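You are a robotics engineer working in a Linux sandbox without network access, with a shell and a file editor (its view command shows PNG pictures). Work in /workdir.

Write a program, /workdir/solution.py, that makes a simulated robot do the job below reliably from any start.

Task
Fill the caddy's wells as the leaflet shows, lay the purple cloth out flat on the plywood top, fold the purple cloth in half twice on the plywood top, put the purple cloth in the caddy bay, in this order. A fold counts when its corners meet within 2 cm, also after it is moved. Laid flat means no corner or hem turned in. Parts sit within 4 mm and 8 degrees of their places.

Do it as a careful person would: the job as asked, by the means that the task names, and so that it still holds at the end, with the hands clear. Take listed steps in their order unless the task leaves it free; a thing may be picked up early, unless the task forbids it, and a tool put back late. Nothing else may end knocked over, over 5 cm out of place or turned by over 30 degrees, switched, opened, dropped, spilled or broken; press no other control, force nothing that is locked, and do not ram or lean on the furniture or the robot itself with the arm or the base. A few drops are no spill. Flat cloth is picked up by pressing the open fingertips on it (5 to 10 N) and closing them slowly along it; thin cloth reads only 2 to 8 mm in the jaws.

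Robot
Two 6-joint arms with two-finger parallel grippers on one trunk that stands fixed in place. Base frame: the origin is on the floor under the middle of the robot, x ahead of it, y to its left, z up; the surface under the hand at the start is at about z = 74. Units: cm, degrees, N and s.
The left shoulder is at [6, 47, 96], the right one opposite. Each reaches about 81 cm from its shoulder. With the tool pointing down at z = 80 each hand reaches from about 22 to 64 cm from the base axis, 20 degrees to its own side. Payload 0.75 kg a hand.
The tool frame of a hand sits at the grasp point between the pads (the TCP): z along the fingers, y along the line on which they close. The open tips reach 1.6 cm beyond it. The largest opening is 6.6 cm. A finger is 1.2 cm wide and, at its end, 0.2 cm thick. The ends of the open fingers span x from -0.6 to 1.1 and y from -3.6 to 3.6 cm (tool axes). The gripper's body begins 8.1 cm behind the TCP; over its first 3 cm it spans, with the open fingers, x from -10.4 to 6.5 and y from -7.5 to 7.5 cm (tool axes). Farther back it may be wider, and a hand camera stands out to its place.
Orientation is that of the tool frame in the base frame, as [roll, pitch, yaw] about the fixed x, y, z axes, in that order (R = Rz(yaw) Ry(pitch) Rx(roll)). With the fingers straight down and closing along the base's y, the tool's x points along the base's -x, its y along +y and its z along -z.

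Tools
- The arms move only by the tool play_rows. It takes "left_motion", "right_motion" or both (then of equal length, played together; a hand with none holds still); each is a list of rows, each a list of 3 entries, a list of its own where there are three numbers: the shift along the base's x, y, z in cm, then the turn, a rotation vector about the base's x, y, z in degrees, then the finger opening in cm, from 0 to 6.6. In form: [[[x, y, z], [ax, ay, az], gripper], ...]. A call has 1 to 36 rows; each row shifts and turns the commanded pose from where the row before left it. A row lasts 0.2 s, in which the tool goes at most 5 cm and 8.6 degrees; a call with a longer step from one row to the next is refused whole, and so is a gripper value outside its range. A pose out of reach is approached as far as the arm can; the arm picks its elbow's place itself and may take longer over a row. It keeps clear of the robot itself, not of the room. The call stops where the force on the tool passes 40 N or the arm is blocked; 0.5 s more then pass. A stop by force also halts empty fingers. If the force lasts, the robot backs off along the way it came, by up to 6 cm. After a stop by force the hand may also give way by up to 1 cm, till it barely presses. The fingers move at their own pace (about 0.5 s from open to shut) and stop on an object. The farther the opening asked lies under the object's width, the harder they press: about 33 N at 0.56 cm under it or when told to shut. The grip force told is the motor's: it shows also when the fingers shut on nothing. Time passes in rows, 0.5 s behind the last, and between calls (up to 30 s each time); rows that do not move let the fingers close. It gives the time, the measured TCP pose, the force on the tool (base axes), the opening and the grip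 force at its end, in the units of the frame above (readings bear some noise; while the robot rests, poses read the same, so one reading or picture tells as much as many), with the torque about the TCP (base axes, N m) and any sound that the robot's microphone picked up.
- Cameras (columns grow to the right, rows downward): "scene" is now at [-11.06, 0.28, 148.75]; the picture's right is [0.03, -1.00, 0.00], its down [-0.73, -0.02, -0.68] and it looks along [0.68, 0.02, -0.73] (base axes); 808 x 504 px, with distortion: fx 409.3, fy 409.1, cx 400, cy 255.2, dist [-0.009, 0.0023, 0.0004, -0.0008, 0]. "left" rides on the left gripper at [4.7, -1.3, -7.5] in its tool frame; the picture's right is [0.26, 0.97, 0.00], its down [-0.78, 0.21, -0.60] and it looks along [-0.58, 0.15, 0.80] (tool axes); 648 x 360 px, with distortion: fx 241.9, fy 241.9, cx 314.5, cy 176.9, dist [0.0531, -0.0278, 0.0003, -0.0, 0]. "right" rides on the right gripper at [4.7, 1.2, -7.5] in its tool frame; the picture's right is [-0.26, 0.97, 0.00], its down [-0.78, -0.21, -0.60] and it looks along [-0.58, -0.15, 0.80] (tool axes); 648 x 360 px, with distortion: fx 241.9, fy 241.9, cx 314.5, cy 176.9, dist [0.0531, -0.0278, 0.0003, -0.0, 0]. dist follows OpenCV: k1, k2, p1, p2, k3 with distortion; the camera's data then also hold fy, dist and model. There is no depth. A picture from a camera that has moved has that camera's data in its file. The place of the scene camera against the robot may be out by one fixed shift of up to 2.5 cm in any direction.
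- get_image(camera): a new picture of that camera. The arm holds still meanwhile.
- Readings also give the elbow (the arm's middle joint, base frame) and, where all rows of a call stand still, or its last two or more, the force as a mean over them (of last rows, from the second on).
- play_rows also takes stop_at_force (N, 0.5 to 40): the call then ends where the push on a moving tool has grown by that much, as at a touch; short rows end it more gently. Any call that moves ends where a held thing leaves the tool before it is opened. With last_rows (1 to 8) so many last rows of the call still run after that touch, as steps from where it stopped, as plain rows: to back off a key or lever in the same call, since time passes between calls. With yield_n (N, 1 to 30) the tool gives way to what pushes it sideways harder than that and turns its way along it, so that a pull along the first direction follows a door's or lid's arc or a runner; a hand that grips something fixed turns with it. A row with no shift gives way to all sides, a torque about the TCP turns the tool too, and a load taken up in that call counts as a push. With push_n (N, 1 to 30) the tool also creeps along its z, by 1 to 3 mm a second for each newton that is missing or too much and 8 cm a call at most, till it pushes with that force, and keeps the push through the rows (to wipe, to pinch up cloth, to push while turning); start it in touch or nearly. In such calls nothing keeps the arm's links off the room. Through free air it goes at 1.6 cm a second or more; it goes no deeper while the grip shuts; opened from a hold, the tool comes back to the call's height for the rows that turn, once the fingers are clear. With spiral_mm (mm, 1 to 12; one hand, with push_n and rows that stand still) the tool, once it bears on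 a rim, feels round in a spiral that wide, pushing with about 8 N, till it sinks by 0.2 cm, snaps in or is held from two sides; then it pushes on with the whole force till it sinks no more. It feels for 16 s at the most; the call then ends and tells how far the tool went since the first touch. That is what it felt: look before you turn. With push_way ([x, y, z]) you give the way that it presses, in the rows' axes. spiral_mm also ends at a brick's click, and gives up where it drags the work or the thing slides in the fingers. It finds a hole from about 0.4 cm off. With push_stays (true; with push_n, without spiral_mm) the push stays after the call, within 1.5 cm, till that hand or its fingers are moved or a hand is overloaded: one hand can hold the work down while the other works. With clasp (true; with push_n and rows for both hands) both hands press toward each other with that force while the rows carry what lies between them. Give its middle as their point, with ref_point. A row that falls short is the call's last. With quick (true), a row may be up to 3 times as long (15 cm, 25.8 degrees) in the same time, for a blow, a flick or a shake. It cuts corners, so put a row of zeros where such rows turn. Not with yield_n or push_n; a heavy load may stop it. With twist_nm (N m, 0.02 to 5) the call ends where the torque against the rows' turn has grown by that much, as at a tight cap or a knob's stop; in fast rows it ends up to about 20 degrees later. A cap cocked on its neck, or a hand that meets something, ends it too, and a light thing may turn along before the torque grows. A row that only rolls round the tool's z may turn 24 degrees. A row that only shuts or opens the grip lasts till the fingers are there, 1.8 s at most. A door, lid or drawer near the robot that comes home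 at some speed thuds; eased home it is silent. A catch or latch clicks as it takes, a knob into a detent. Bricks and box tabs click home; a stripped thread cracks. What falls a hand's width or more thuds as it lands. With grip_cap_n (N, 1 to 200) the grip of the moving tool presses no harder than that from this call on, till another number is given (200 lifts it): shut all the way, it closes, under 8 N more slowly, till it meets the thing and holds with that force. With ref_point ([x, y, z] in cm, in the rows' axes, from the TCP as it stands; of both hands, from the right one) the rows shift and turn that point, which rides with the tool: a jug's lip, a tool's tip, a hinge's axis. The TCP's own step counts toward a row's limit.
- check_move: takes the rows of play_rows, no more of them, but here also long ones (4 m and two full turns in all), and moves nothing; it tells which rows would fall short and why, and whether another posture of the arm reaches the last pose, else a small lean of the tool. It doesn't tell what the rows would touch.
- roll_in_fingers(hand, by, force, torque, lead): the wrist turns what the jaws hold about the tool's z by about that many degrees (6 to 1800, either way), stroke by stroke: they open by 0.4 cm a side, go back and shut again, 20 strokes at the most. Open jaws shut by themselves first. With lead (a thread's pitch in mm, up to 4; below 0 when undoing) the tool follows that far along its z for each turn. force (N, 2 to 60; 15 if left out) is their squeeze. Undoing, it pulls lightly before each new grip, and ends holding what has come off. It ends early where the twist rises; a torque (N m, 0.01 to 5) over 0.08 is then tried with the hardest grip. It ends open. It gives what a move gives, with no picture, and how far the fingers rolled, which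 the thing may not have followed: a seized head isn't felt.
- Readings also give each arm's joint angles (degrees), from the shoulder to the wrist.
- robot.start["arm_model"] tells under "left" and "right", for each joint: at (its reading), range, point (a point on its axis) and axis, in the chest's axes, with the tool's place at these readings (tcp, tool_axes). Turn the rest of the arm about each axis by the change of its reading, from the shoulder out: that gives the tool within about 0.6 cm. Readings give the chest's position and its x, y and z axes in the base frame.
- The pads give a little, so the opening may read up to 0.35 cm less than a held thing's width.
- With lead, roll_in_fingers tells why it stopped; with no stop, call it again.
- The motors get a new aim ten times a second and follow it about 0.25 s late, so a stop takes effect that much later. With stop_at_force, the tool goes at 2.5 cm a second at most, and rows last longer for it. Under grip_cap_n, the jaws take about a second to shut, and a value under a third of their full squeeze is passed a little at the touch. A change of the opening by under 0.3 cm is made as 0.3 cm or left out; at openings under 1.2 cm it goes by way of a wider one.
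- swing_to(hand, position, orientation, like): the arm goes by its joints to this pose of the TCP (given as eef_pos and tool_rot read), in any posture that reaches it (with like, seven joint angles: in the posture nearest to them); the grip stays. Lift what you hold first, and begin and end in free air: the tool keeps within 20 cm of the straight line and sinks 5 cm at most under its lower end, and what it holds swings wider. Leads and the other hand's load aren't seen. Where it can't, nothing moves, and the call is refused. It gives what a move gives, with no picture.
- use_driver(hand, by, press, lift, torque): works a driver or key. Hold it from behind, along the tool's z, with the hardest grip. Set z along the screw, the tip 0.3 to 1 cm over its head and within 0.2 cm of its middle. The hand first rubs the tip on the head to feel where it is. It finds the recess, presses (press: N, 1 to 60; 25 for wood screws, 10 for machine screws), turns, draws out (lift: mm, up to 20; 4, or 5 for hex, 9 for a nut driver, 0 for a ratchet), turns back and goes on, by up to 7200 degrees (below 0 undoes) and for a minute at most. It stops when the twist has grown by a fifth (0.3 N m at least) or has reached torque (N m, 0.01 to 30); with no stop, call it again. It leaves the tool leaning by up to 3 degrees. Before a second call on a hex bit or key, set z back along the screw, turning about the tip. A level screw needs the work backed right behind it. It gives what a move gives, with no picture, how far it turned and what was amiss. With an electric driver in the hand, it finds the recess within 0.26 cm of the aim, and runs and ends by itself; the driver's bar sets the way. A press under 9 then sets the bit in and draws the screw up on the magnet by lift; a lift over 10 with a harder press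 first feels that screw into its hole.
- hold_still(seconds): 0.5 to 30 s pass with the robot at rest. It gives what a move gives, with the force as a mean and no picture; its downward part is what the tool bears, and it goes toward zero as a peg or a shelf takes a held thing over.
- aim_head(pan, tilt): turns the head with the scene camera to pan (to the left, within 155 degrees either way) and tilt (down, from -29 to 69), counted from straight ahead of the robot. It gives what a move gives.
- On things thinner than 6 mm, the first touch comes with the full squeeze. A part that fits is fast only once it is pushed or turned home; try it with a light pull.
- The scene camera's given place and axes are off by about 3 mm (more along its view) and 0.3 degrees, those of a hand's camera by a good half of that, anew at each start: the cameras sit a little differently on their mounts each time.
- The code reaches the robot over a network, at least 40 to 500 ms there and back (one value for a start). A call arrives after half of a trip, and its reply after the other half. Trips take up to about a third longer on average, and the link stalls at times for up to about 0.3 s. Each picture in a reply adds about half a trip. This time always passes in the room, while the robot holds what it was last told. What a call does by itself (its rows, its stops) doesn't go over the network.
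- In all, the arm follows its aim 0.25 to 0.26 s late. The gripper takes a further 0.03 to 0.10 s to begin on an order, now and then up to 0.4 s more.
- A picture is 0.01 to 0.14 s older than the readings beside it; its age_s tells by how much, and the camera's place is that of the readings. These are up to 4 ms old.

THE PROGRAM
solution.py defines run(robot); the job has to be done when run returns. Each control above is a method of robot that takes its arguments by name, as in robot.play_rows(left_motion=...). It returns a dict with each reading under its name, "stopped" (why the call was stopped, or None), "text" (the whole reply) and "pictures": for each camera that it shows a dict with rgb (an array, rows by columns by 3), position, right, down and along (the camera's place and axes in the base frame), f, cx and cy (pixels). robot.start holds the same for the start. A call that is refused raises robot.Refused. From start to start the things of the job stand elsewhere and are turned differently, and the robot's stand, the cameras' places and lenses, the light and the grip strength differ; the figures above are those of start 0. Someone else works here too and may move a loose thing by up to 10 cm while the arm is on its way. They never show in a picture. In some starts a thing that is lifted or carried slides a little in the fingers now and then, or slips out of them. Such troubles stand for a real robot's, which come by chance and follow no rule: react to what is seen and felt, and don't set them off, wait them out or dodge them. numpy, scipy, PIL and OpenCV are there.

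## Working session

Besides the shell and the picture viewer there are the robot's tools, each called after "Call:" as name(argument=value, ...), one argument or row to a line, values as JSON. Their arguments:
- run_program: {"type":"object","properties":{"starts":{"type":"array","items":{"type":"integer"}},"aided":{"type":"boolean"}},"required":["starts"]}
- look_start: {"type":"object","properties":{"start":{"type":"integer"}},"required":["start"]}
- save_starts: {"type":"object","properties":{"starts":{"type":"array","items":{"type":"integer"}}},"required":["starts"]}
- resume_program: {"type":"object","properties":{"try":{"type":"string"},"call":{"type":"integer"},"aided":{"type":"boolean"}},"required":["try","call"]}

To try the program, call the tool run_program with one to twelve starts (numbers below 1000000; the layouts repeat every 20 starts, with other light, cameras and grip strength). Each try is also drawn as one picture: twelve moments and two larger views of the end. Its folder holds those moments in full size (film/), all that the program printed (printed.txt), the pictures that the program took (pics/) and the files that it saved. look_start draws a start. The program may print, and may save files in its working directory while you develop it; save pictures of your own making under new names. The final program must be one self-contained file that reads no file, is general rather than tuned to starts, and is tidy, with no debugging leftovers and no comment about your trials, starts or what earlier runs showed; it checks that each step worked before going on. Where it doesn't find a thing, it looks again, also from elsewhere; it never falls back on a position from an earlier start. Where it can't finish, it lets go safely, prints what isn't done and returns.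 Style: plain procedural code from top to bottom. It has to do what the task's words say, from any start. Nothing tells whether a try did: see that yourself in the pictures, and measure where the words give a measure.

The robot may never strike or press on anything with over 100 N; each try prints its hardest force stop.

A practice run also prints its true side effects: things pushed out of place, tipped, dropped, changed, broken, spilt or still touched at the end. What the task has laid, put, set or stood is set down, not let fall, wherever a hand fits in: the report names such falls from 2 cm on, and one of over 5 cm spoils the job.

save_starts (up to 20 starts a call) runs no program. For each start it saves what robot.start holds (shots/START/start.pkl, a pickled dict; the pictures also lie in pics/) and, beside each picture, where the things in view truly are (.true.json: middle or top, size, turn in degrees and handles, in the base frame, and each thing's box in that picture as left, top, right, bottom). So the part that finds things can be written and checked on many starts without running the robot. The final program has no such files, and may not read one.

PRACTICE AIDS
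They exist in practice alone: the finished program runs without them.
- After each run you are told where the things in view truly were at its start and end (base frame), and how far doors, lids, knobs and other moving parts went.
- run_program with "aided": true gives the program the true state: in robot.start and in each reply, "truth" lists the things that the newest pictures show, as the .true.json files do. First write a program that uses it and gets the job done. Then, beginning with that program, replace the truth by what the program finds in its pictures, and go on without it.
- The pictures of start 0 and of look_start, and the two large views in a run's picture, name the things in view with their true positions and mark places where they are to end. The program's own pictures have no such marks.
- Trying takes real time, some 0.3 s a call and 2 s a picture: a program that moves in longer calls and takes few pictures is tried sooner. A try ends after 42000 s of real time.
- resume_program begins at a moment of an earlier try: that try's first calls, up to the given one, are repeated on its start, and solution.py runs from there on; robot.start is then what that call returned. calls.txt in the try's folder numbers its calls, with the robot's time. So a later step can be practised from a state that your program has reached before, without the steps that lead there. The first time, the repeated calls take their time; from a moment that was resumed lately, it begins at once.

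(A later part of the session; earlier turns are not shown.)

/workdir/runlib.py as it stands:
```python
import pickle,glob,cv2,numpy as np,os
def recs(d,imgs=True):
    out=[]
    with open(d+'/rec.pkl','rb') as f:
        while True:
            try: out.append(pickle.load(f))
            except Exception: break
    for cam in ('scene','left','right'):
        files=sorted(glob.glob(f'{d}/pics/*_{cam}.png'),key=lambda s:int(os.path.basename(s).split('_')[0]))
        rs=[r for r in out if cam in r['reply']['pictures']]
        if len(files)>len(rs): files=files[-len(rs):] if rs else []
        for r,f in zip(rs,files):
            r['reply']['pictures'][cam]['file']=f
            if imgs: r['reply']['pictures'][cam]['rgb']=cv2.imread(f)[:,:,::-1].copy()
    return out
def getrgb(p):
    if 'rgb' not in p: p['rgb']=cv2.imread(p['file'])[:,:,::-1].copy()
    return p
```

```bash
cd /workdir && for s in 207 203; do echo == $s; grep -E "FAULT|GAPS|SURVEY|STOPPED|FLAT|lack|hem |END|overhang|measures|SPOT" runs/064_start$s/log.txt | cut -c1-230 | tail -60; done
```

```text
== 207
[66 147 224] lack 65.74 14.65 (array([51.62184541, 52.88392122]), np.float64(34.0)) [0, 0, 0, 0] [0, 0, 0, 0]
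[72 162 246] lack 39.22 13.77 (array([44.89546498, 18.25847435]), np.float64(43.0)) [0, 0, 0, 0] [0, 0, 0, 0]
[78 176 268] lack 13.69 3.39 (array([40.56952198, 53.24206425]), np.float64(40.0)) [0, 0, 0, 0] [0, 0, 0, 0]
[86 195 287] FAULT 1 0.11 [0, 0, 0, 0] [0, 0, 0, 0]
[99 218 317] FAULT 2 0.43 [0, 1, 0, 0] [0, 1, 0, 0]
[111 242 346] FAULT 0 0.97 [0, 1, 1, 0] [0, 1, 1, 0]
[164 343 523] FAULT 0 2.02 [0, 1, 1, 0] [0, 1, 1, 0]
[193 395 631] FAULT 0 2.06 [0, 1, 1, 0] [0, 1, 1, 0]
[222 446 727] FAULT 0 1.91 [0, 1, 1, 0] [0, 1, 1, 0]
[251 498 801] FAULT 0 1.84 [0, 1, 1, 0] [0, 1, 1, 0]
[280 550 872] FAULT 0 1.87 [0, 1, 1, 0] [0, 1, 1, 0]
[315 612 955] FAULT 0 1.82 [0, 1, 1, 0] [0, 1, 1, 0]
[317 615 957] FAULT 3 0.35 [1, 1, 1, 0] [0, 1, 1, 0]
[323 629 971] STOPPED ['left'] out of reach [(array([66.4, 45.9, 76.3]), array([14.2, -2.2, 14.7]))]
[328 637 977] lack 0.0 0.0 (array([48.90650264, 47.11350212]), np.float64(44.0)) [1, 1, 1, 1] [0, 1, 1, 1]
[330 642 981] STOPPED ['left'] stopped in row 4 (left hand): the force on the tool passed its limit at 61 N (the readings [(array([32.4, 46.4, 76.3]), array([-5.3,  0.4,  0.2]))]
[336 652 994] FAULT 0 1.99 [1, 1, 1, 1] [0, 1, 1, 1]
[346 670 1019] lack 3.86 4.05 (array([45.12167718, 44.53786957]), np.float64(-27.0)) [0, 0, 0, 0] [1, 1, 1, 1]
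[352 682 1034] lack 3.97 4.14 (array([41.60991713, 50.73035464]), np.float64(-15.0)) [0, 0, 0, 0] [1, 1, 1, 1]
[374 726 1091] FAULT 0 2.06 [0, 0, 0, 0] [1, 1, 1, 1]
[376 729 1092] FAULT 3 0.47 [1, 0, 0, 0] [1, 1, 1, 1]
[378 733 1094] FAULT 1 0.33 [1, 0, 0, 1] [1, 1, 1, 1]
[380 737 1097] FAULT 2 0.64 [1, 1, 0, 1] [1, 1, 1, 1]
[380 737 1097] lack 0.0 0.0 (array([47.67726412, 42.16180509]), np.float64(-44.0)) [1, 1, 1, 1] [1, 1, 1, 1]
[388 757 1115] FAULT 0 1.38 [0, 0, 0, 0] [1, 1, 1, 1]
[390 760 1117] FAULT 3 0.51 [1, 0, 0, 0] [1, 1, 1, 1]
[392 763 1119] FAULT 2 0.98 [1, 0, 0, 1] [1, 1, 1, 1]
[392 763 1119] lack 1.4 1.95 (array([35.81470207, 22.54567985]), np.float64(-6.0)) [1, 0, 1, 1] [1, 1, 1, 1]
[420 819 1195] FAULT 0 1.94 [0, 0, 0, 0] [1, 1, 1, 1]
[422 823 1197] FAULT 1 0.49 [1, 0, 0, 0] [1, 1, 1, 1]
[424 826 1200] FAULT 3 0.7 [1, 1, 0, 0] [1, 1, 1, 1]
[426 830 1202] FAULT 2 0.64 [1, 1, 0, 1] [1, 1, 1, 1]
[426 830 1202] lack 0.0 0.0 (array([45.24005169, 37.53531596]), np.float64(39.0)) [1, 1, 1, 1] [1, 1, 1, 1]
[432 843 1220] lack 0.0 0.0 (array([36.72182873, 28.96268128]), np.float64(13.0)) [1, 1, 1, 1] [1, 1, 1, 1]
[438 857 1238] lack 0.0 0.0 (array([34.07008171, 25.18042923]), np.float64(7.0)) [1, 1, 1, 1] [1, 1, 1, 1]
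[442 868 1244] SURVEY [29.68, 29.81]
[442 868 1244] GAPS survey [29.3, 28.6, 28.4, 29.4, 41.4, 40.4] [[17.9, 37.8, 74.3], [21.2, 8.7, 74.3], [50.4, 12.1, 74.1], [46.2, 40.4, 74.8]] top 75.1
[442 868 1244] FLAT (array([34.07008171, 25.18042923]), np.float64(7.0))
[442 868 1244] GAPS flat [29.3, 28.6, 28.4, 29.4, 41.4, 40.4] [[17.9, 37.8, 74.3], [21.2, 8.7, 74.3], [50.4, 12.1, 74.1], [46.2, 40.4, 74.8]] top 75.1
[445 878 1251] hem right -15.08 14.68 [-14.85, -15.15] width 29.77
[447 883 1253] hem left -14.93 15.38 [15.32, 15.35] width 30.31
[447 883 1253] SPOT right [35.64, 11.96] to corners [31.33, 14.76, 14.8, 30.36]
[447 883 1253] SPOT left [32.72, 39.26] to corners [14.85, 32.63, 32.41, 13.57]
[461 918 1329] GAPS fold1 [29.5, 28.6, 1.4, 0.4, 29.7, 28.4] [[41.7, 41.1, 74.1], [41.7, 11.6, 74.1], [42.0, 11.4, 74.2], [41.5, 40.0, 75.0]] top 75.4
[463 922 1331] measures [14.88, 29.99]
[470 939 1351] overhang 1.72 -0.02 seen 2.41
[470 939 1351] GAPS shoved [29.6, 28.6, 1.4, 0.3, 29.7, 28.5] [[41.7, 72.2, 74.1], [42.1, 42.6, 74.1], [42.4, 42.5, 74.2], [41.5, 71.1, 75.0]] top 75.4
[496 976 1410] GAPS fold2 [4.1, 2.9, 1.6, 0.3, 4.0, 2.9] [[41.4, 38.5, 75.9], [41.9, 42.1, 74.1], [42.2, 42.0, 74.2], [41.3, 39.3, 74.5]] top 75.9
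[496 976 1410] measures [15.51, 17.19]
[503 993 1445] GAPS turned [3.9, 2.7, 1.1, 0.3, 3.8, 2.8] [[40.2, 60.2, 75.6], [36.6, 60.0, 74.1], [36.7, 60.3, 74.2], [39.3, 60.3, 74.9]] top 75.8
[510 1009 1487] GAPS turned [3.8, 2.7, 1.3, 0.3, 3.7, 2.7] [[27.5, 67.6, 75.9], [27.6, 64.3, 74.1], [27.3, 64.3, 74.2], [27.4, 66.9, 74.8]] top 75.9
[517 1024 1515] overhang 1.4 -0.14 seen 1.29
[517 1024 1515] GAPS shoved [3.8, 2.7, 1.1, 0.3, 3.7, 2.8] [[29.0, 72.1, 75.7], [28.6, 68.7, 74.1], [28.3, 68.8, 74.2], [28.8, 71.4, 74.9]] top 75.8
[524 1039 1547] overhang 2.55 0.26 seen 1.91
[524 1039 1547] GAPS shoved [3.5, 2.9, 0.9, 0.4, 3.4, 2.9] [[28.2, 73.3, 74.5], [28.2, 69.8, 74.1], [27.9, 69.9, 74.3], [28.5, 72.7, 73.9]] top 75.8
[548 1079 1646] GAPS bay [5.9, 4.9, 1.4, 0.5, 6.0, 4.8] [[23.0, 3.7, 77.7], [23.3, 8.5, 74.2], [23.1, 8.8, 74.6], [23.6, 4.3, 76.6]] top 77.9
[557 1105 1673] GAPS bay [6.4, 6.0, 1.4, 0.6, 6.3, 5.9] [[23.4, -0.1, 76.8], [23.6, 6.2, 75.8], [23.5, 6.2, 76.4], [23.9, 0.3, 75.5]] top 76.8
[557 1105 1673] measures [15.51, 17.19]
[559 1111 1677] END the corners of the cloth in the bay may not meet
[559 1111 1677] GAPS end [6.4, 6.0, 1.4, 0.6, 6.3, 5.9] [[23.4, -0.1, 76.8], [23.6, 6.2, 75.8], [23.5, 6.2, 76.4], [23.9, 0.3, 75.5]] top 76.8
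== 203
[37 70 51] measures None
[57 124 157] lack 55.85 13.13 (array([45.44257671, 54.89072854]), np.float64(-37.0)) [0, 0, 0, 0] [0, 0, 0, 0]
[63 140 181] lack 99.05 16.99 (array([37.75991452, 25.85071513]), np.float64(-42.0)) [0, 0, 0, 0] [0, 0, 0, 0]
[69 155 207] lack 38.82 14.61 (array([66.01576013, 56.66523499]), np.float64(22.0)) [0, 0, 0, 0] [0, 0, 0, 0]
[75 172 234] lack 66.52 11.56 (array([28.76431425, 22.85079997]), np.float64(16.0)) [0, 0, 0, 0] [0, 0, 0, 0]
[81 188 257] lack 53.09 11.81 (array([57.74295831, 57.63649153]), np.float64(44.0)) [0, 0, 0, 0] [0, 0, 0, 0]
[87 206 282] lack 50.17 6.68 (array([32.90213991, 21.189427  ]), np.float64(5.0)) [0, 0, 0, 0] [0, 0, 0, 0]
[93 221 304] lack 28.61 5.95 (array([55.0801731 , 54.39023529]), np.float64(17.0)) [0, 0, 0, 0] [0, 0, 0, 0]
[99 235 327] lack 28.26 6.29 (array([40.23157656, 30.92308674]), np.float64(-37.0)) [0, 0, 0, 0] [0, 0, 0, 0]
[105 250 349] lack 23.19 4.97 (array([56.12502409, 49.51824554]), np.float64(12.0)) [0, 0, 0, 0] [0, 0, 0, 0]
[111 266 372] lack 23.39 4.99 (array([43.08833962, 26.96782496]), np.float64(8.0)) [0, 0, 0, 0] [0, 0, 0, 0]
[117 279 395] lack 26.72 5.32 (array([39.24417539, 49.43081629]), np.float64(-35.0)) [0, 0, 0, 0] [0, 0, 0, 0]
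[143 340 492] STOPPED ['left'] stopped in row 4 (left hand): the force on the tool passed its limit at 50 N (the readings [(array([34.8, 49.2, 76.4]), array([-2.6, -1.1,  1.5]))]
[161 375 586] lack 10.16 3.14 (array([47.41968705, 47.6622776 ]), np.float64(-9.0)) [0, 0, 0, 0] [0, 0, 0, 0]
[169 394 612] FAULT 2 0.17 [0, 0, 0, 0] [0, 0, 0, 0]
[180 416 650] FAULT 3 0.27 [0, 0, 1, 0] [0, 0, 1, 0]
[182 420 653] FAULT 1 0.37 [0, 0, 1, 1] [0, 0, 1, 0]
[184 428 658] FAULT 0 0.05 [0, 1, 1, 1] [0, 0, 1, 0]
[184 428 658] lack 0.0 0.0 (array([37.85765536, 35.3517083 ]), np.float64(13.0)) [1, 1, 1, 1] [0, 0, 1, 0]
[192 446 681] FAULT 3 0.06 [1, 1, 1, 1] [0, 0, 1, 0]
[204 471 717] FAULT 1 0.37 [1, 1, 1, 1] [0, 0, 1, 1]
[217 497 749] FAULT 0 0.28 [1, 1, 1, 1] [0, 1, 1, 1]
[227 518 772] lack 0.0 0.0 (array([47.66716297, 46.28022329]), np.float64(4.0)) [1, 1, 1, 1] [1, 1, 1, 1]
[233 532 787] lack 0.0 0.0 (array([39.49254408, 38.19754286]), np.float64(2.0)) [1, 1, 1, 1] [1, 1, 1, 1]
[239 547 806] lack 0.0 0.0 (array([32.51513124, 22.31230134]), np.float64(2.0)) [1, 1, 1, 1] [1, 1, 1, 1]
[243 558 812] SURVEY [29.71, 29.55]
[243 558 812] GAPS survey [28.9, 29.2, 29.6, 29.0, 41.0, 41.6] [[17.8, 36.8, 74.1], [46.7, 37.5, 74.5], [47.4, 8.5, 74.2], [18.2, 7.2, 74.3]] top 74.7
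[243 558 812] FLAT (array([32.51513124, 22.31230134]), np.float64(2.0))
[243 558 812] GAPS flat [28.9, 29.2, 29.6, 29.0, 41.0, 41.6] [[17.8, 36.8, 74.1], [46.7, 37.5, 74.5], [47.4, 8.5, 74.2], [18.2, 7.2, 74.3]] top 74.7
[246 570 818] hem right -15.07 14.53 [-15.02, -15.05] width 29.6
[248 574 821] hem left -14.68 15.22 [15.21, 15.1] width 29.91
[248 574 821] SPOT right [32.87, 8.73] to corners [31.84, 31.89, 14.51, 14.77]
[248 574 821] SPOT left [32.45, 36.27] to corners [14.67, 14.29, 31.56, 32.41]
[261 614 898] GAPS fold1 [1.4, 2.4, 29.7, 29.1, 28.2, 30.7] [[41.3, 37.0, 74.1], [42.3, 37.9, 74.5], [41.6, 8.8, 74.2], [39.7, 7.3, 74.1]] top 75.9
[263 618 900] measures [15.15, 30.9]
[270 637 923] overhang 1.94 -0.03 seen 2.0
[270 637 923] GAPS shoved [1.4, 2.4, 29.6, 29.2, 28.1, 30.8] [[41.2, 70.8, 73.7], [42.1, 71.9, 73.6], [42.0, 42.7, 74.2], [40.1, 41.2, 74.1]] top 75.9
[290 673 975] GAPS fold2 [1.4, 2.3, 1.6, 2.7, 1.9, 2.7] [[41.5, 40.4, 74.9], [42.3, 39.3, 74.5], [42.2, 42.0, 74.1], [40.2, 40.9, 74.1]] top 77.3
[290 673 975] measures [15.76, 14.48]
[297 692 1025] GAPS turned [1.6, 2.3, 1.6, 2.7, 1.7, 2.7] [[39.8, 59.4, 74.9], [40.9, 60.4, 74.4], [38.3, 59.8, 74.1], [39.7, 58.0, 74.1]] top 77.3
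[304 708 1060] GAPS turned [1.6, 2.3, 1.7, 2.8, 1.6, 2.7] [[30.3, 68.0, 74.9], [30.0, 69.5, 74.6], [29.5, 66.8, 74.1], [31.7, 67.5, 74.1]] top 77.5
[311 724 1091] overhang 1.46 -6.9 seen 2.88
[311 724 1091] GAPS shoved [1.6, 2.4, 2.1, 2.7, 1.4, 2.9] [[28.9, 72.3, 74.3], [28.5, 73.7, 73.7], [28.4, 71.0, 74.0], [30.6, 71.7, 73.3]] top 77.0
[317 738 1115] overhang 1.99 -1.21 seen 3.26
[317 738 1115] GAPS shoved [1.5, 2.4, 2.0, 2.6, 1.4, 2.8] [[28.9, 72.2, 74.1], [28.4, 73.4, 73.3], [28.5, 70.9, 74.0], [30.6, 71.7, 73.2]] top 77.0
[341 782 1219] GAPS bay [1.7, 2.4, 2.3, 1.8, 0.5, 2.7] [[22.1, 2.1, 75.1], [21.5, 3.6, 74.7], [22.0, 1.9, 74.6], [24.1, 3.0, 74.5]] top 77.7
[350 809 1244] GAPS bay [1.8, 2.4, 2.7, 1.6, 0.7, 2.8] [[21.9, 0.6, 75.2], [21.4, 2.3, 75.0], [22.0, 0.9, 74.6], [24.1, 2.0, 74.5]] top 77.6
[350 809 1244] measures [15.76, 14.48]
[352 816 1248] END None
[352 816 1248] GAPS end [1.8, 2.4, 2.7, 1.6, 0.7, 2.8] [[21.9, 0.6, 75.2], [21.4, 2.3, 75.0], [22.0, 0.9, 74.6], [24.1, 2.0, 74.5]] top 77.6
```

```bash
cd /workdir && grep -E "corner|true|CURLING|shoved|FAULT" runs/064_start207/log.txt | sed -n 1,60p | cut -c1-200; cat t86.py | head -20
```

```text
[86 195 287] corner [63.21, 62.92] -120.37 short 0.11 view 90.0 True
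[86 195 287]    true A off 0.62 high 0.0 [-0.46, -0.41]
[86 195 287] FAULT 1 0.11 [0, 0, 0, 0] [0, 0, 0, 0]
[99 218 317] corner [36.3, 57.44] -31.89 short 0.43 view 0.0 True
[99 218 317]    true B off 0.55 high 0.4 [-0.15, -0.53]
[99 218 317] FAULT 2 0.43 [0, 1, 0, 0] [0, 1, 0, 0]
[111 242 346] corner [70.98, 35.99] 148.38 short 0.97 view -150.0 True
[111 242 346]    true D off 2.39 high 2.1 [-2.33, 0.52]
[111 242 346] FAULT 0 0.97 [0, 1, 1, 0] [0, 1, 1, 0]
[137 296 419] corner [47.92, 68.42] -96.9 short 0.51 view 165.0 True
[137 296 419]    true D off 3.45 high 2.1 [-0.58, -3.4]
[141 305 437] shoved [-0.86, 0.6, 0.0] [-0.36, -0.03] [0.66, -1.25, -1.0]
[151 320 470] CURLING outer [48.1, 0.64, -0.1] force [9.4, 9.1, 2.5] corner [0.65, 1.05, -6.1] edge err 0.95
[153 323 478] CURLING outer [48.21, 0.21, -1.2] force [7.7, 9.3, 7.8] corner [0.13, 1.15, -3.0] edge err 0.95
[164 343 523] corner [48.87, 68.45] -94.56 short 2.02 view 60.0 True
[164 343 523]    true D off 2.23 high 2.0 [-0.92, -2.03]
[164 343 523] FAULT 0 2.02 [0, 1, 1, 0] [0, 1, 1, 0]
[166 348 527] corner [48.37, 69.43] -93.31 short 0.1 view 165.0 True
[166 348 527]    true D off 3.05 high 2.0 [-0.42, -3.02]
[170 356 551] shoved [-0.98, 0.86, 0.0] [-0.33, -0.18] [0.86, -1.76, -0.59]
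[180 372 589] CURLING outer [48.62, 0.48, -0.08] force [8.6, 8.6, 2.6] corner [0.63, -0.05, -6.5] edge err 0.95
[182 375 597] CURLING outer [48.67, 0.25, -1.2] force [7.7, 9.2, 7.6] corner [0.08, 1.05, -3.1] edge err 0.95
[193 395 631] corner [49.71, 68.41] -94.06 short 2.06 view 60.0 True
[193 395 631]    true D off 2.22 high 2.0 [-0.97, -1.99]
[193 395 631] FAULT 0 2.06 [0, 1, 1, 0] [0, 1, 1, 0]
[195 400 635] corner [49.25, 69.33] -92.78 short 0.08 view 165.0 True
[195 400 635]    true D off 2.96 high 2.0 [-0.51, -2.92]
[199 408 656] shoved [-1.06, 0.88, 0.0] [-0.34, -0.21] [0.94, -1.67, -0.98]
[209 423 687] CURLING outer [49.49, 0.47, -0.09] force [11.1, 9.4, 1.5] corner [0.66, 0.05, -6.6] edge err 0.85
[211 426 695] CURLING outer [49.51, 0.12, -1.17] force [8.7, 9.5, 4.1] corner [0.14, 1.15, -2.8] edge err 0.85
[222 446 727] corner [50.42, 68.67] -92.92 short 1.91 view 60.0 True
[222 446 727]    true D off 2.01 high 1.9 [-0.77, -1.85]
[222 446 727] FAULT 0 1.91 [0, 1, 1, 0] [0, 1, 1, 0]
[224 451 730] corner [50.02, 69.53] -92.0 short 0.13 view 165.0 True
[224 451 730]    true D off 2.74 high 1.9 [-0.37, -2.71]
[228 459 746] shoved [-0.97, 0.79, 0.0] [-0.34, -0.16] [1.01, -1.89, -0.57]
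[238 474 771] CURLING outer [50.14, 0.63, -0.07] force [11.0, 9.0, 1.5] corner [0.51, -0.05, -6.7] edge err 0.95
[240 477 777] CURLING outer [50.24, 0.21, -1.16] force [9.1, 9.7, 5.9] corner [-0.3, 0.75, -3.5] edge err 0.95
[251 498 801] corner [51.01, 68.62] -91.9 short 1.84 view 60.0 True
[251 498 801]    true D off 1.96 high 1.9 [-0.76, -1.81]
[251 498 801] FAULT 0 1.84 [0, 1, 1, 0] [0, 1, 1, 0]
[253 503 804] corner [50.62, 69.45] -91.07 short 0.13 view 165.0 True
[253 503 804]    true D off 2.67 high 1.9 [-0.38, -2.64]
[257 511 819] shoved [-1.04, 1.03, 0.0] [-0.21, -0.31] [1.01, -1.89, -0.56]
[267 526 844] CURLING outer [50.84, 0.56, -0.08] force [12.5, 10.5, 0.2] corner [0.7, 0.15, -7.1] edge err 0.85
[269 529 849] CURLING outer [50.96, 0.32, -1.19] force [5.2, 7.3, 8.6] corner [-0.31, 1.05, -3.2] edge err 0.85
[280 550 872] corner [52.2, 68.82] -92.67 short 1.87 view 60.0 True
[280 550 872]    true D off 2.09 high 1.9 [-0.85, -1.91]
[280 550 872] FAULT 0 1.87 [0, 1, 1, 0] [0, 1, 1, 0]
[288 566 889] corner [46.76, 67.14] -90.94 short 0.12 view 165.0 True
[288 566 889]    true D off 2.76 high 1.8 [-0.41, -2.73]
[292 574 903] shoved [-1.05, 0.71, 0.0] [-0.29, -0.17] [0.98, -2.04, -0.4]
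[302 590 927] CURLING outer [46.87, 0.58, -0.08] force [9.8, 9.6, 3.2] corner [0.58, 0.15, -6.8] edge err 0.95
[304 592 932] CURLING outer [46.99, 0.1, -1.18] force [6.0, 7.8, 6.7] corner [-0.35, 0.55, -3.6] edge err 0.95
[315 612 955] corner [48.18, 68.64] -92.24 short 1.82 view 60.0 True
[315 612 955]    true D off 2.01 high 1.9 [-0.83, -1.83]
[315 612 955] FAULT 0 1.82 [0, 1, 1, 0] [0, 1, 1, 0]
[317 615 957] corner [68.65, 46.86] 178.14 short 0.35 view 135.0 True
[317 615 957]    true C off 0.66 high 0.0 [-0.61, -0.25]
[317 615 957] FAULT 3 0.35 [1, 1, 1, 0] [0, 1, 1, 0]
# t86.py scale cols cam run:rec,... : whole pictures (last picture of that camera at or before the record)
import sys,cv2,numpy as np
from runlib import *
ims=[];sc=float(sys.argv[1]);cols=int(sys.argv[2]);cam=sys.argv[3]
for a in sys.argv[4:]:
    d,ks=a.split(':'); R=recs('runs/'+d,False)
    for k in map(int,ks.split(',')):
        while cam not in R[k]['reply']['pictures']: k-=1
        im=cv2.imread(R[k]['reply']['pictures'][cam]['file'])
        im=cv2.resize(im,None,fx=sc,fy=sc,interpolation=cv2.INTER_CUBIC); im=np.clip(im*(190/np.percentile(im.mean(2),90)),0,255).astype(np.uint8)
        cv2.putText(im,'%s %d'%(d[-3:],k),(3,14),0,.5,(0,255,255),1); ims.append(im)
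ims+=[np.zeros_like(ims[0])]*(-len(ims)%cols)
cv2.imwrite('tmp/a.png',np.vstack([np.hstack(ims[i:i+cols]) for i in range(0,len(ims),cols)]))
```

```bash
cd /workdir && python3 t86.py 0.9 3 left 064_start207:111,137,151,153,164,166
```

```text
(no output)
```

View /workdir/tmp/a.png

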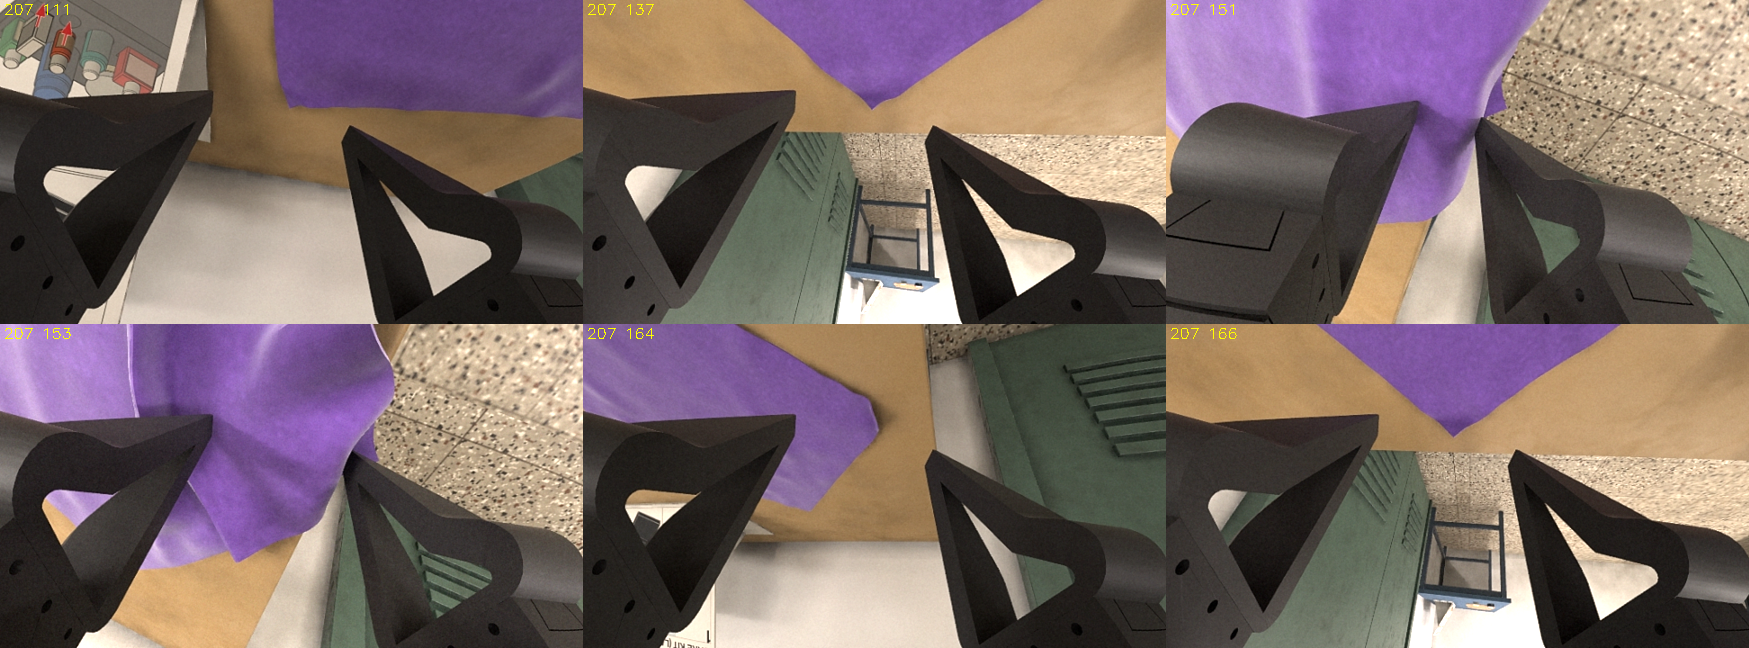

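```bash
cd /workdir && sed -n '/^\[166 /,/^\[193 /p' runs/064_start207/log.txt | cut -c1-260; for d in runs/064_* runs/058_*; do grep -E "CURLING|FAULT" $d/log.txt | grep -A1 -B1 CURLING | sed "s/^/${d:14:3} /" | sed 's/force.*corner/corner/' | cut -c1-130; done | grep -v -- "--" | head -120
```

```text
[166 348 527] corner [48.37, 69.43] -93.31 short 0.1 view 165.0 True
[166 348 527]    true D off 3.05 high 2.0 [-0.42, -3.02]
[166 348 527] edge 1.4 0.03 24
[170 356 551] shoved [-0.98, 0.86, 0.0] [-0.33, -0.18] [0.86, -1.76, -0.59]
[172 356 554] FLAPS over left tip [48.6, 70.3, 74.9] hold 3.97 A[-21.6, -12.4, 0.2] B[-2.1, -34.5, 0.1] C[20.1, -15.0, 0.0] D[0.7, 2.9, -5.0] top 74.6
[177 368 577] arrive [[0.05, 0.07, 0.04]]
[180 372 589] CURLING outer [48.62, 0.48, -0.08] force [8.6, 8.6, 2.6] corner [0.63, -0.05, -6.5] edge err 0.95
[182 375 597] CURLING outer [48.67, 0.25, -1.2] force [7.7, 9.2, 7.6] corner [0.08, 1.05, -3.1] edge err 0.95
[188 387 621] slid [0.49, 0.39, 0.57]
[191 392 628] SEE 0.99 41.73 0 open 1.0 top 76.1 [[27.1, 47.8, 74.3], [47.1, 26.1, 74.2], [68.9, 46.0, 74.1], [48.7, 66.4, 76.1]] sides [28.6, 29.5, 29.5, 28.8]
[191 392 629] arch cost 0.6 0.09
[193 395 631] corner [49.71, 68.41] -94.06 short 2.06 view 60.0 True
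200 [147 342 600] FAULT 0 1.27 [0, 1, 1, 1] [0, 0, 1, 0]
200 [193 432 736] CURLING outer [44.47, 0.67, -0.78] corner [-0.28, 1.85, -5.8] edge err -0.15
200 [195 435 742] CURLING outer [44.55, 0.4, -1.86] corner [-1.16, 0.55, -3.1] edge err -0.15
200 [206 454 764] FAULT 0 0.39 [0, 1, 1, 1] [0, 0, 1, 0]
207 [111 242 346] FAULT 0 0.97 [0, 1, 1, 0] [0, 1, 1, 0]
207 [151 320 470] CURLING outer [48.1, 0.64, -0.1] corner [0.65, 1.05, -6.1] edge err 0.95
207 [153 323 478] CURLING outer [48.21, 0.21, -1.2] corner [0.13, 1.15, -3.0] edge err 0.95
207 [164 343 523] FAULT 0 2.02 [0, 1, 1, 0] [0, 1, 1, 0]
207 [180 372 589] CURLING outer [48.62, 0.48, -0.08] corner [0.63, -0.05, -6.5] edge err 0.95
207 [182 375 597] CURLING outer [48.67, 0.25, -1.2] corner [0.08, 1.05, -3.1] edge err 0.95
207 [193 395 631] FAULT 0 2.06 [0, 1, 1, 0] [0, 1, 1, 0]
207 [209 423 687] CURLING outer [49.49, 0.47, -0.09] corner [0.66, 0.05, -6.6] edge err 0.85
207 [211 426 695] CURLING outer [49.51, 0.12, -1.17] corner [0.14, 1.15, -2.8] edge err 0.85
207 [222 446 727] FAULT 0 1.91 [0, 1, 1, 0] [0, 1, 1, 0]
207 [238 474 771] CURLING outer [50.14, 0.63, -0.07] corner [0.51, -0.05, -6.7] edge err 0.95
207 [240 477 777] CURLING outer [50.24, 0.21, -1.16] corner [-0.3, 0.75, -3.5] edge err 0.95
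207 [251 498 801] FAULT 0 1.84 [0, 1, 1, 0] [0, 1, 1, 0]
207 [267 526 844] CURLING outer [50.84, 0.56, -0.08] corner [0.7, 0.15, -7.1] edge err 0.85
207 [269 529 849] CURLING outer [50.96, 0.32, -1.19] corner [-0.31, 1.05, -3.2] edge err 0.85
207 [280 550 872] FAULT 0 1.87 [0, 1, 1, 0] [0, 1, 1, 0]
207 [302 590 927] CURLING outer [46.87, 0.58, -0.08] corner [0.58, 0.15, -6.8] edge err 0.95
207 [304 592 932] CURLING outer [46.99, 0.1, -1.18] corner [-0.35, 0.55, -3.6] edge err 0.95
207 [315 612 955] FAULT 0 1.82 [0, 1, 1, 0] [0, 1, 1, 0]
208 [146 317 413] FAULT 0 3.13 [0, 1, 1, 0] [1, 1, 1, 1]
208 [186 404 567] CURLING outer [50.55, 0.7, -0.85] corner [0.71, 0.95, -4.2] edge err -0.35
208 [188 407 576] CURLING outer [50.68, 0.61, -1.89] corner [0.17, 0.35, -2.1] edge err -0.35
208 [199 429 607] FAULT 0 0.27 [0, 1, 1, 0] [0, 1, 1, 1]
215 [126 318 432] FAULT 2 3.67 [1, 1, 0, 0] [1, 0, 0, 0]
215 [172 428 612] CURLING outer [43.06, 0.6, -0.41] corner [-0.7, -0.4, -0.9] edge err 0.5
215 [174 431 621] CURLING outer [42.99, -0.14, -1.5] corner [-0.32, -0.4, -1.1] edge err 0.5
215 [185 454 652] FAULT 2 1.32 [1, 1, 0, 0] [1, 0, 0, 0]
215 [201 486 705] CURLING outer [43.55, 0.61, -0.41] corner [-0.28, -0.3, -1.4] edge err 0.5
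215 [203 490 714] CURLING outer [43.53, -0.13, -1.52] corner [-0.57, -0.9, 0.3] edge err 0.5
215 [214 513 740] FAULT 2 0.3 [1, 1, 0, 0] [1, 0, 0, 0]
215 [225 536 764] FAULT 3 3.1 [1, 1, 1, 0] [1, 0, 1, 0]
215 [259 612 851] CURLING outer [43.09, 0.77, -0.38] corner [-1.72, 0.5, -5.9] edge err 0.4
215 [261 615 857] CURLING outer [43.0, 0.03, -1.48] corner [-1.24, -0.3, -6.1] edge err 0.4
215 [272 638 881] FAULT 3 0.33 [1, 1, 1, 0] [1, 0, 1, 0]
217 [80 171 253] FAULT 1 1.95 [0, 0, 0, 0] [0, 0, 0, 0]
217 [102 210 314] CURLING outer [53.54, 0.69, -0.39] corner [0.5, -0.8, -4.2] edge err 0.5
217 [104 213 321] CURLING outer [53.76, 0.48, -1.51] corner [0.18, -0.4, -2.0] edge err 0.5
217 [115 235 349] FAULT 1 0.37 [0, 0, 0, 0] [0, 0, 0, 0]
165 [232 573 1115] FAULT 2 -44.0 [0, 1, 0, 0] [0.0, 0.0, 0.0, 0.0]
165 [254 616 1170] CURLING outer [40.5, 0.65, -0.43] corner [-1.47, 2.25, -5.4] edge err 0.35
165 [256 619 1176] CURLING outer [40.57, 0.22, -1.5] corner [-1.74, 1.95, -2.4] edge err 0.35
165 [273 654 1216] FAULT 2 -50.0 [0, 0, 0, 0] [0.0, 0.0, 6.39, 0.0]
165 [295 697 1276] CURLING outer [39.75, 0.96, -0.38] corner [-1.22, 1.25, -6.7] edge err 0.35
165 [297 700 1282] CURLING outer [39.7, 0.26, -1.49] corner [-1.37, 0.75, -4.8] edge err 0.35
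165 [318 740 1326] FAULT 0 -59.0 [0, 0, 1, 0] [0.0, 0.0, 8.75, 0.0]
165 [358 824 1448] CURLING outer [47.33, 0.85, -0.48] corner [1.1, 1.5, -4.7] edge err 0.6
165 [360 826 1454] CURLING outer [47.48, 0.38, -1.55] corner [-0.45, 0.0, -1.7] edge err 0.6
165 [375 855 1485] FAULT None 84.0 [1, 1, 1, 0] [5.71, 0.0, 8.75, 0.0]
165 [387 883 1508] FAULT 2 60.0 [0, 1, 0, 1] [5.71, 0.0, 8.75, 0.0]
165 [427 965 1615] CURLING outer [44.15, 0.65, -0.45] corner [-0.12, 1.5, -4.3] edge err 0.4
165 [429 968 1621] CURLING outer [43.97, 0.07, -1.43] corner [-0.54, -0.4, -2.6] edge err 0.4
165 [442 994 1649] FAULT None -89.0 [1, 1, 1, 1] [5.71, 0.0, 8.75, 0.0]
168 [87 178 337] FAULT 3 -44.0 [0, 1, 1, 0] [0.0, 0.0, 0.0, 0.0]
168 [127 257 469] CURLING outer [48.78, 1.08, -0.86] corner [1.59, 2.3, -5.2] edge err -0.0
168 [129 260 477] CURLING outer [48.81, 0.73, -1.88] corner [0.46, 0.1, -3.3] edge err -0.0
168 [142 282 507] FAULT None -180.0 [1, 1, 1, 1] [0.0, 0.0, 0.0, 5.94]
169 [70 140 261] FAULT 3 -36.0 [0, 1, 0, 0] [0.0, 0.0, 0.0, 0.0]
169 [110 221 399] CURLING outer [50.26, 0.88, -0.88] corner [-0.78, 0.9, -5.0] edge err -0.3
169 [112 224 407] CURLING outer [50.52, 0.39, -1.93] corner [-1.34, 0.4, -2.0] edge err -0.3
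169 [157 296 522] FAULT None -173.0 [1, 1, 0, 1] [0.0, 0.0, 0.0, 14.78]
171 [149 338 745] FAULT 0 -66.0 [0, 1, 0, 1] [0.0, 0.0, 0.0, 0.0]
171 [189 421 859] CURLING outer [51.46, 0.82, -0.58] corner [1.86, -0.65, -3.3] edge err 0.45
171 [191 424 864] CURLING outer [51.48, 0.69, -1.68] corner [1.13, 0.15, -1.4] edge err 0.45
171 [213 463 909] FAULT None 80.0 [1, 1, 1, 1] [30.0, 0.0, 0.0, 0.0]
172 [134 292 554] FAULT 1 167.0 [1, 0, 0, 1] [0.0, 0.0, 0.0, 0.0]
172 [180 384 720] CURLING outer [48.53, 0.57, -0.61] corner [-0.26, 1.4, -4.3] edge err 0.1
172 [182 387 729] CURLING outer [48.66, 0.27, -1.73] corner [0.01, 0.9, -2.1] edge err 0.1
172 [202 422 772] FAULT 1 2.0 [1, 0, 0, 1] [0.0, 17.05, 0.0, 0.0]
172 [218 448 805] CURLING outer [48.49, 0.5, -0.62] corner [0.29, 1.0, -4.2] edge err 0.1
172 [220 451 810] CURLING outer [48.64, 0.25, -1.73] corner [0.03, 0.9, -2.9] edge err 0.1
172 [231 471 831] FAULT 1 0.0 [1, 0, 0, 1] [0.0, 17.05, 0.0, 0.0]
172 [247 499 865] CURLING outer [48.88, 0.67, -0.62] corner [0.09, 1.1, -4.7] edge err 0.1
172 [249 501 870] CURLING outer [48.97, 0.27, -1.76] corner [0.1, 0.9, -2.2] edge err 0.1
172 [260 522 891] FAULT 1 0.0 [1, 0, 0, 1] [0.0, 17.05, 0.0, 0.0]
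172 [276 549 926] CURLING outer [49.3, 0.68, -0.61] corner [0.18, 0.9, -4.5] edge err 0.1
172 [278 552 931] CURLING outer [49.47, 0.31, -1.75] corner [0.31, 0.6, -2.7] edge err 0.1
172 [291 574 954] FAULT None -1.0 [1, 1, 1, 1] [0.0, 17.05, 0.0, 0.0]
175 [292 690 1174] FAULT 0 -316.0 [0, 1, 0, 0] [0.0, 0.0, 0.0, 0.0]
175 [320 743 1245] CURLING outer [46.15, 0.61, -0.41] corner [0.17, -0.05, -3.1] edge err 0.55
175 [322 746 1251] CURLING outer [46.29, 0.01, -1.48] corner [0.13, -0.45, -2.0] edge err 0.55
175 [366 823 1347] FAULT 0 88.0 [0, 1, 0, 0] [30.0, 0.0, 0.0, 0.0]
175 [382 850 1391] CURLING outer [47.1, 0.63, -0.38] corner [0.02, -0.55, -4.1] edge err 0.55
175 [384 853 1398] CURLING outer [47.36, 0.11, -1.48] corner [0.07, -0.45, -2.8] edge err 0.55
175 [439 948 1506] FAULT None 87.0 [1, 1, 1, 1] [30.0, 0.0, 0.0, 0.0]
180 [190 427 862] FAULT 2 -27.0 [0, 1, 0, 0] [0.0, 0.0, 0.0, 0.0]
180 [218 478 925] CURLING outer [44.3, 0.7, -0.7] corner [-0.35, 1.1, -5.5] edge err 0.0
180 [220 481 930] CURLING outer [44.5, 0.33, -1.79] corner [-0.64, 0.1, -2.9] edge err 0.0
180 [235 508 955] FAULT None -88.0 [1, 1, 1, 1] [0.0, 0.0, 9.9, 0.0]
181 [213 516 996] FAULT 0 46.0 [0, 0, 0, 0] [0.0, 0.0, 0.0, 0.0]
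181 [235 556 1044] CURLING outer [57.06, 0.71, -0.76] corner [0.17, 0.05, -3.0] edge err 0.05
181 [237 559 1049] CURLING outer [57.33, 0.55, -1.9] corner [0.3, 0.05, -2.1] edge err 0.05
181 [289 669 1185] FAULT 0 80.0 [0, 0, 0, 0] [30.0, 0.0, 0.0, 0.0]
181 [311 706 1230] CURLING outer [56.25, 0.76, -0.77] corner [-0.82, 0.15, -2.3] edge err -0.05
181 [313 709 1236] CURLING outer [56.55, 0.57, -1.91] corner [-0.31, 0.15, -0.1] edge err -0.05
181 [337 754 1285] FAULT None 89.0 [1, 1, 1, 0] [30.0, 0.0, 0.0, 0.0]
```

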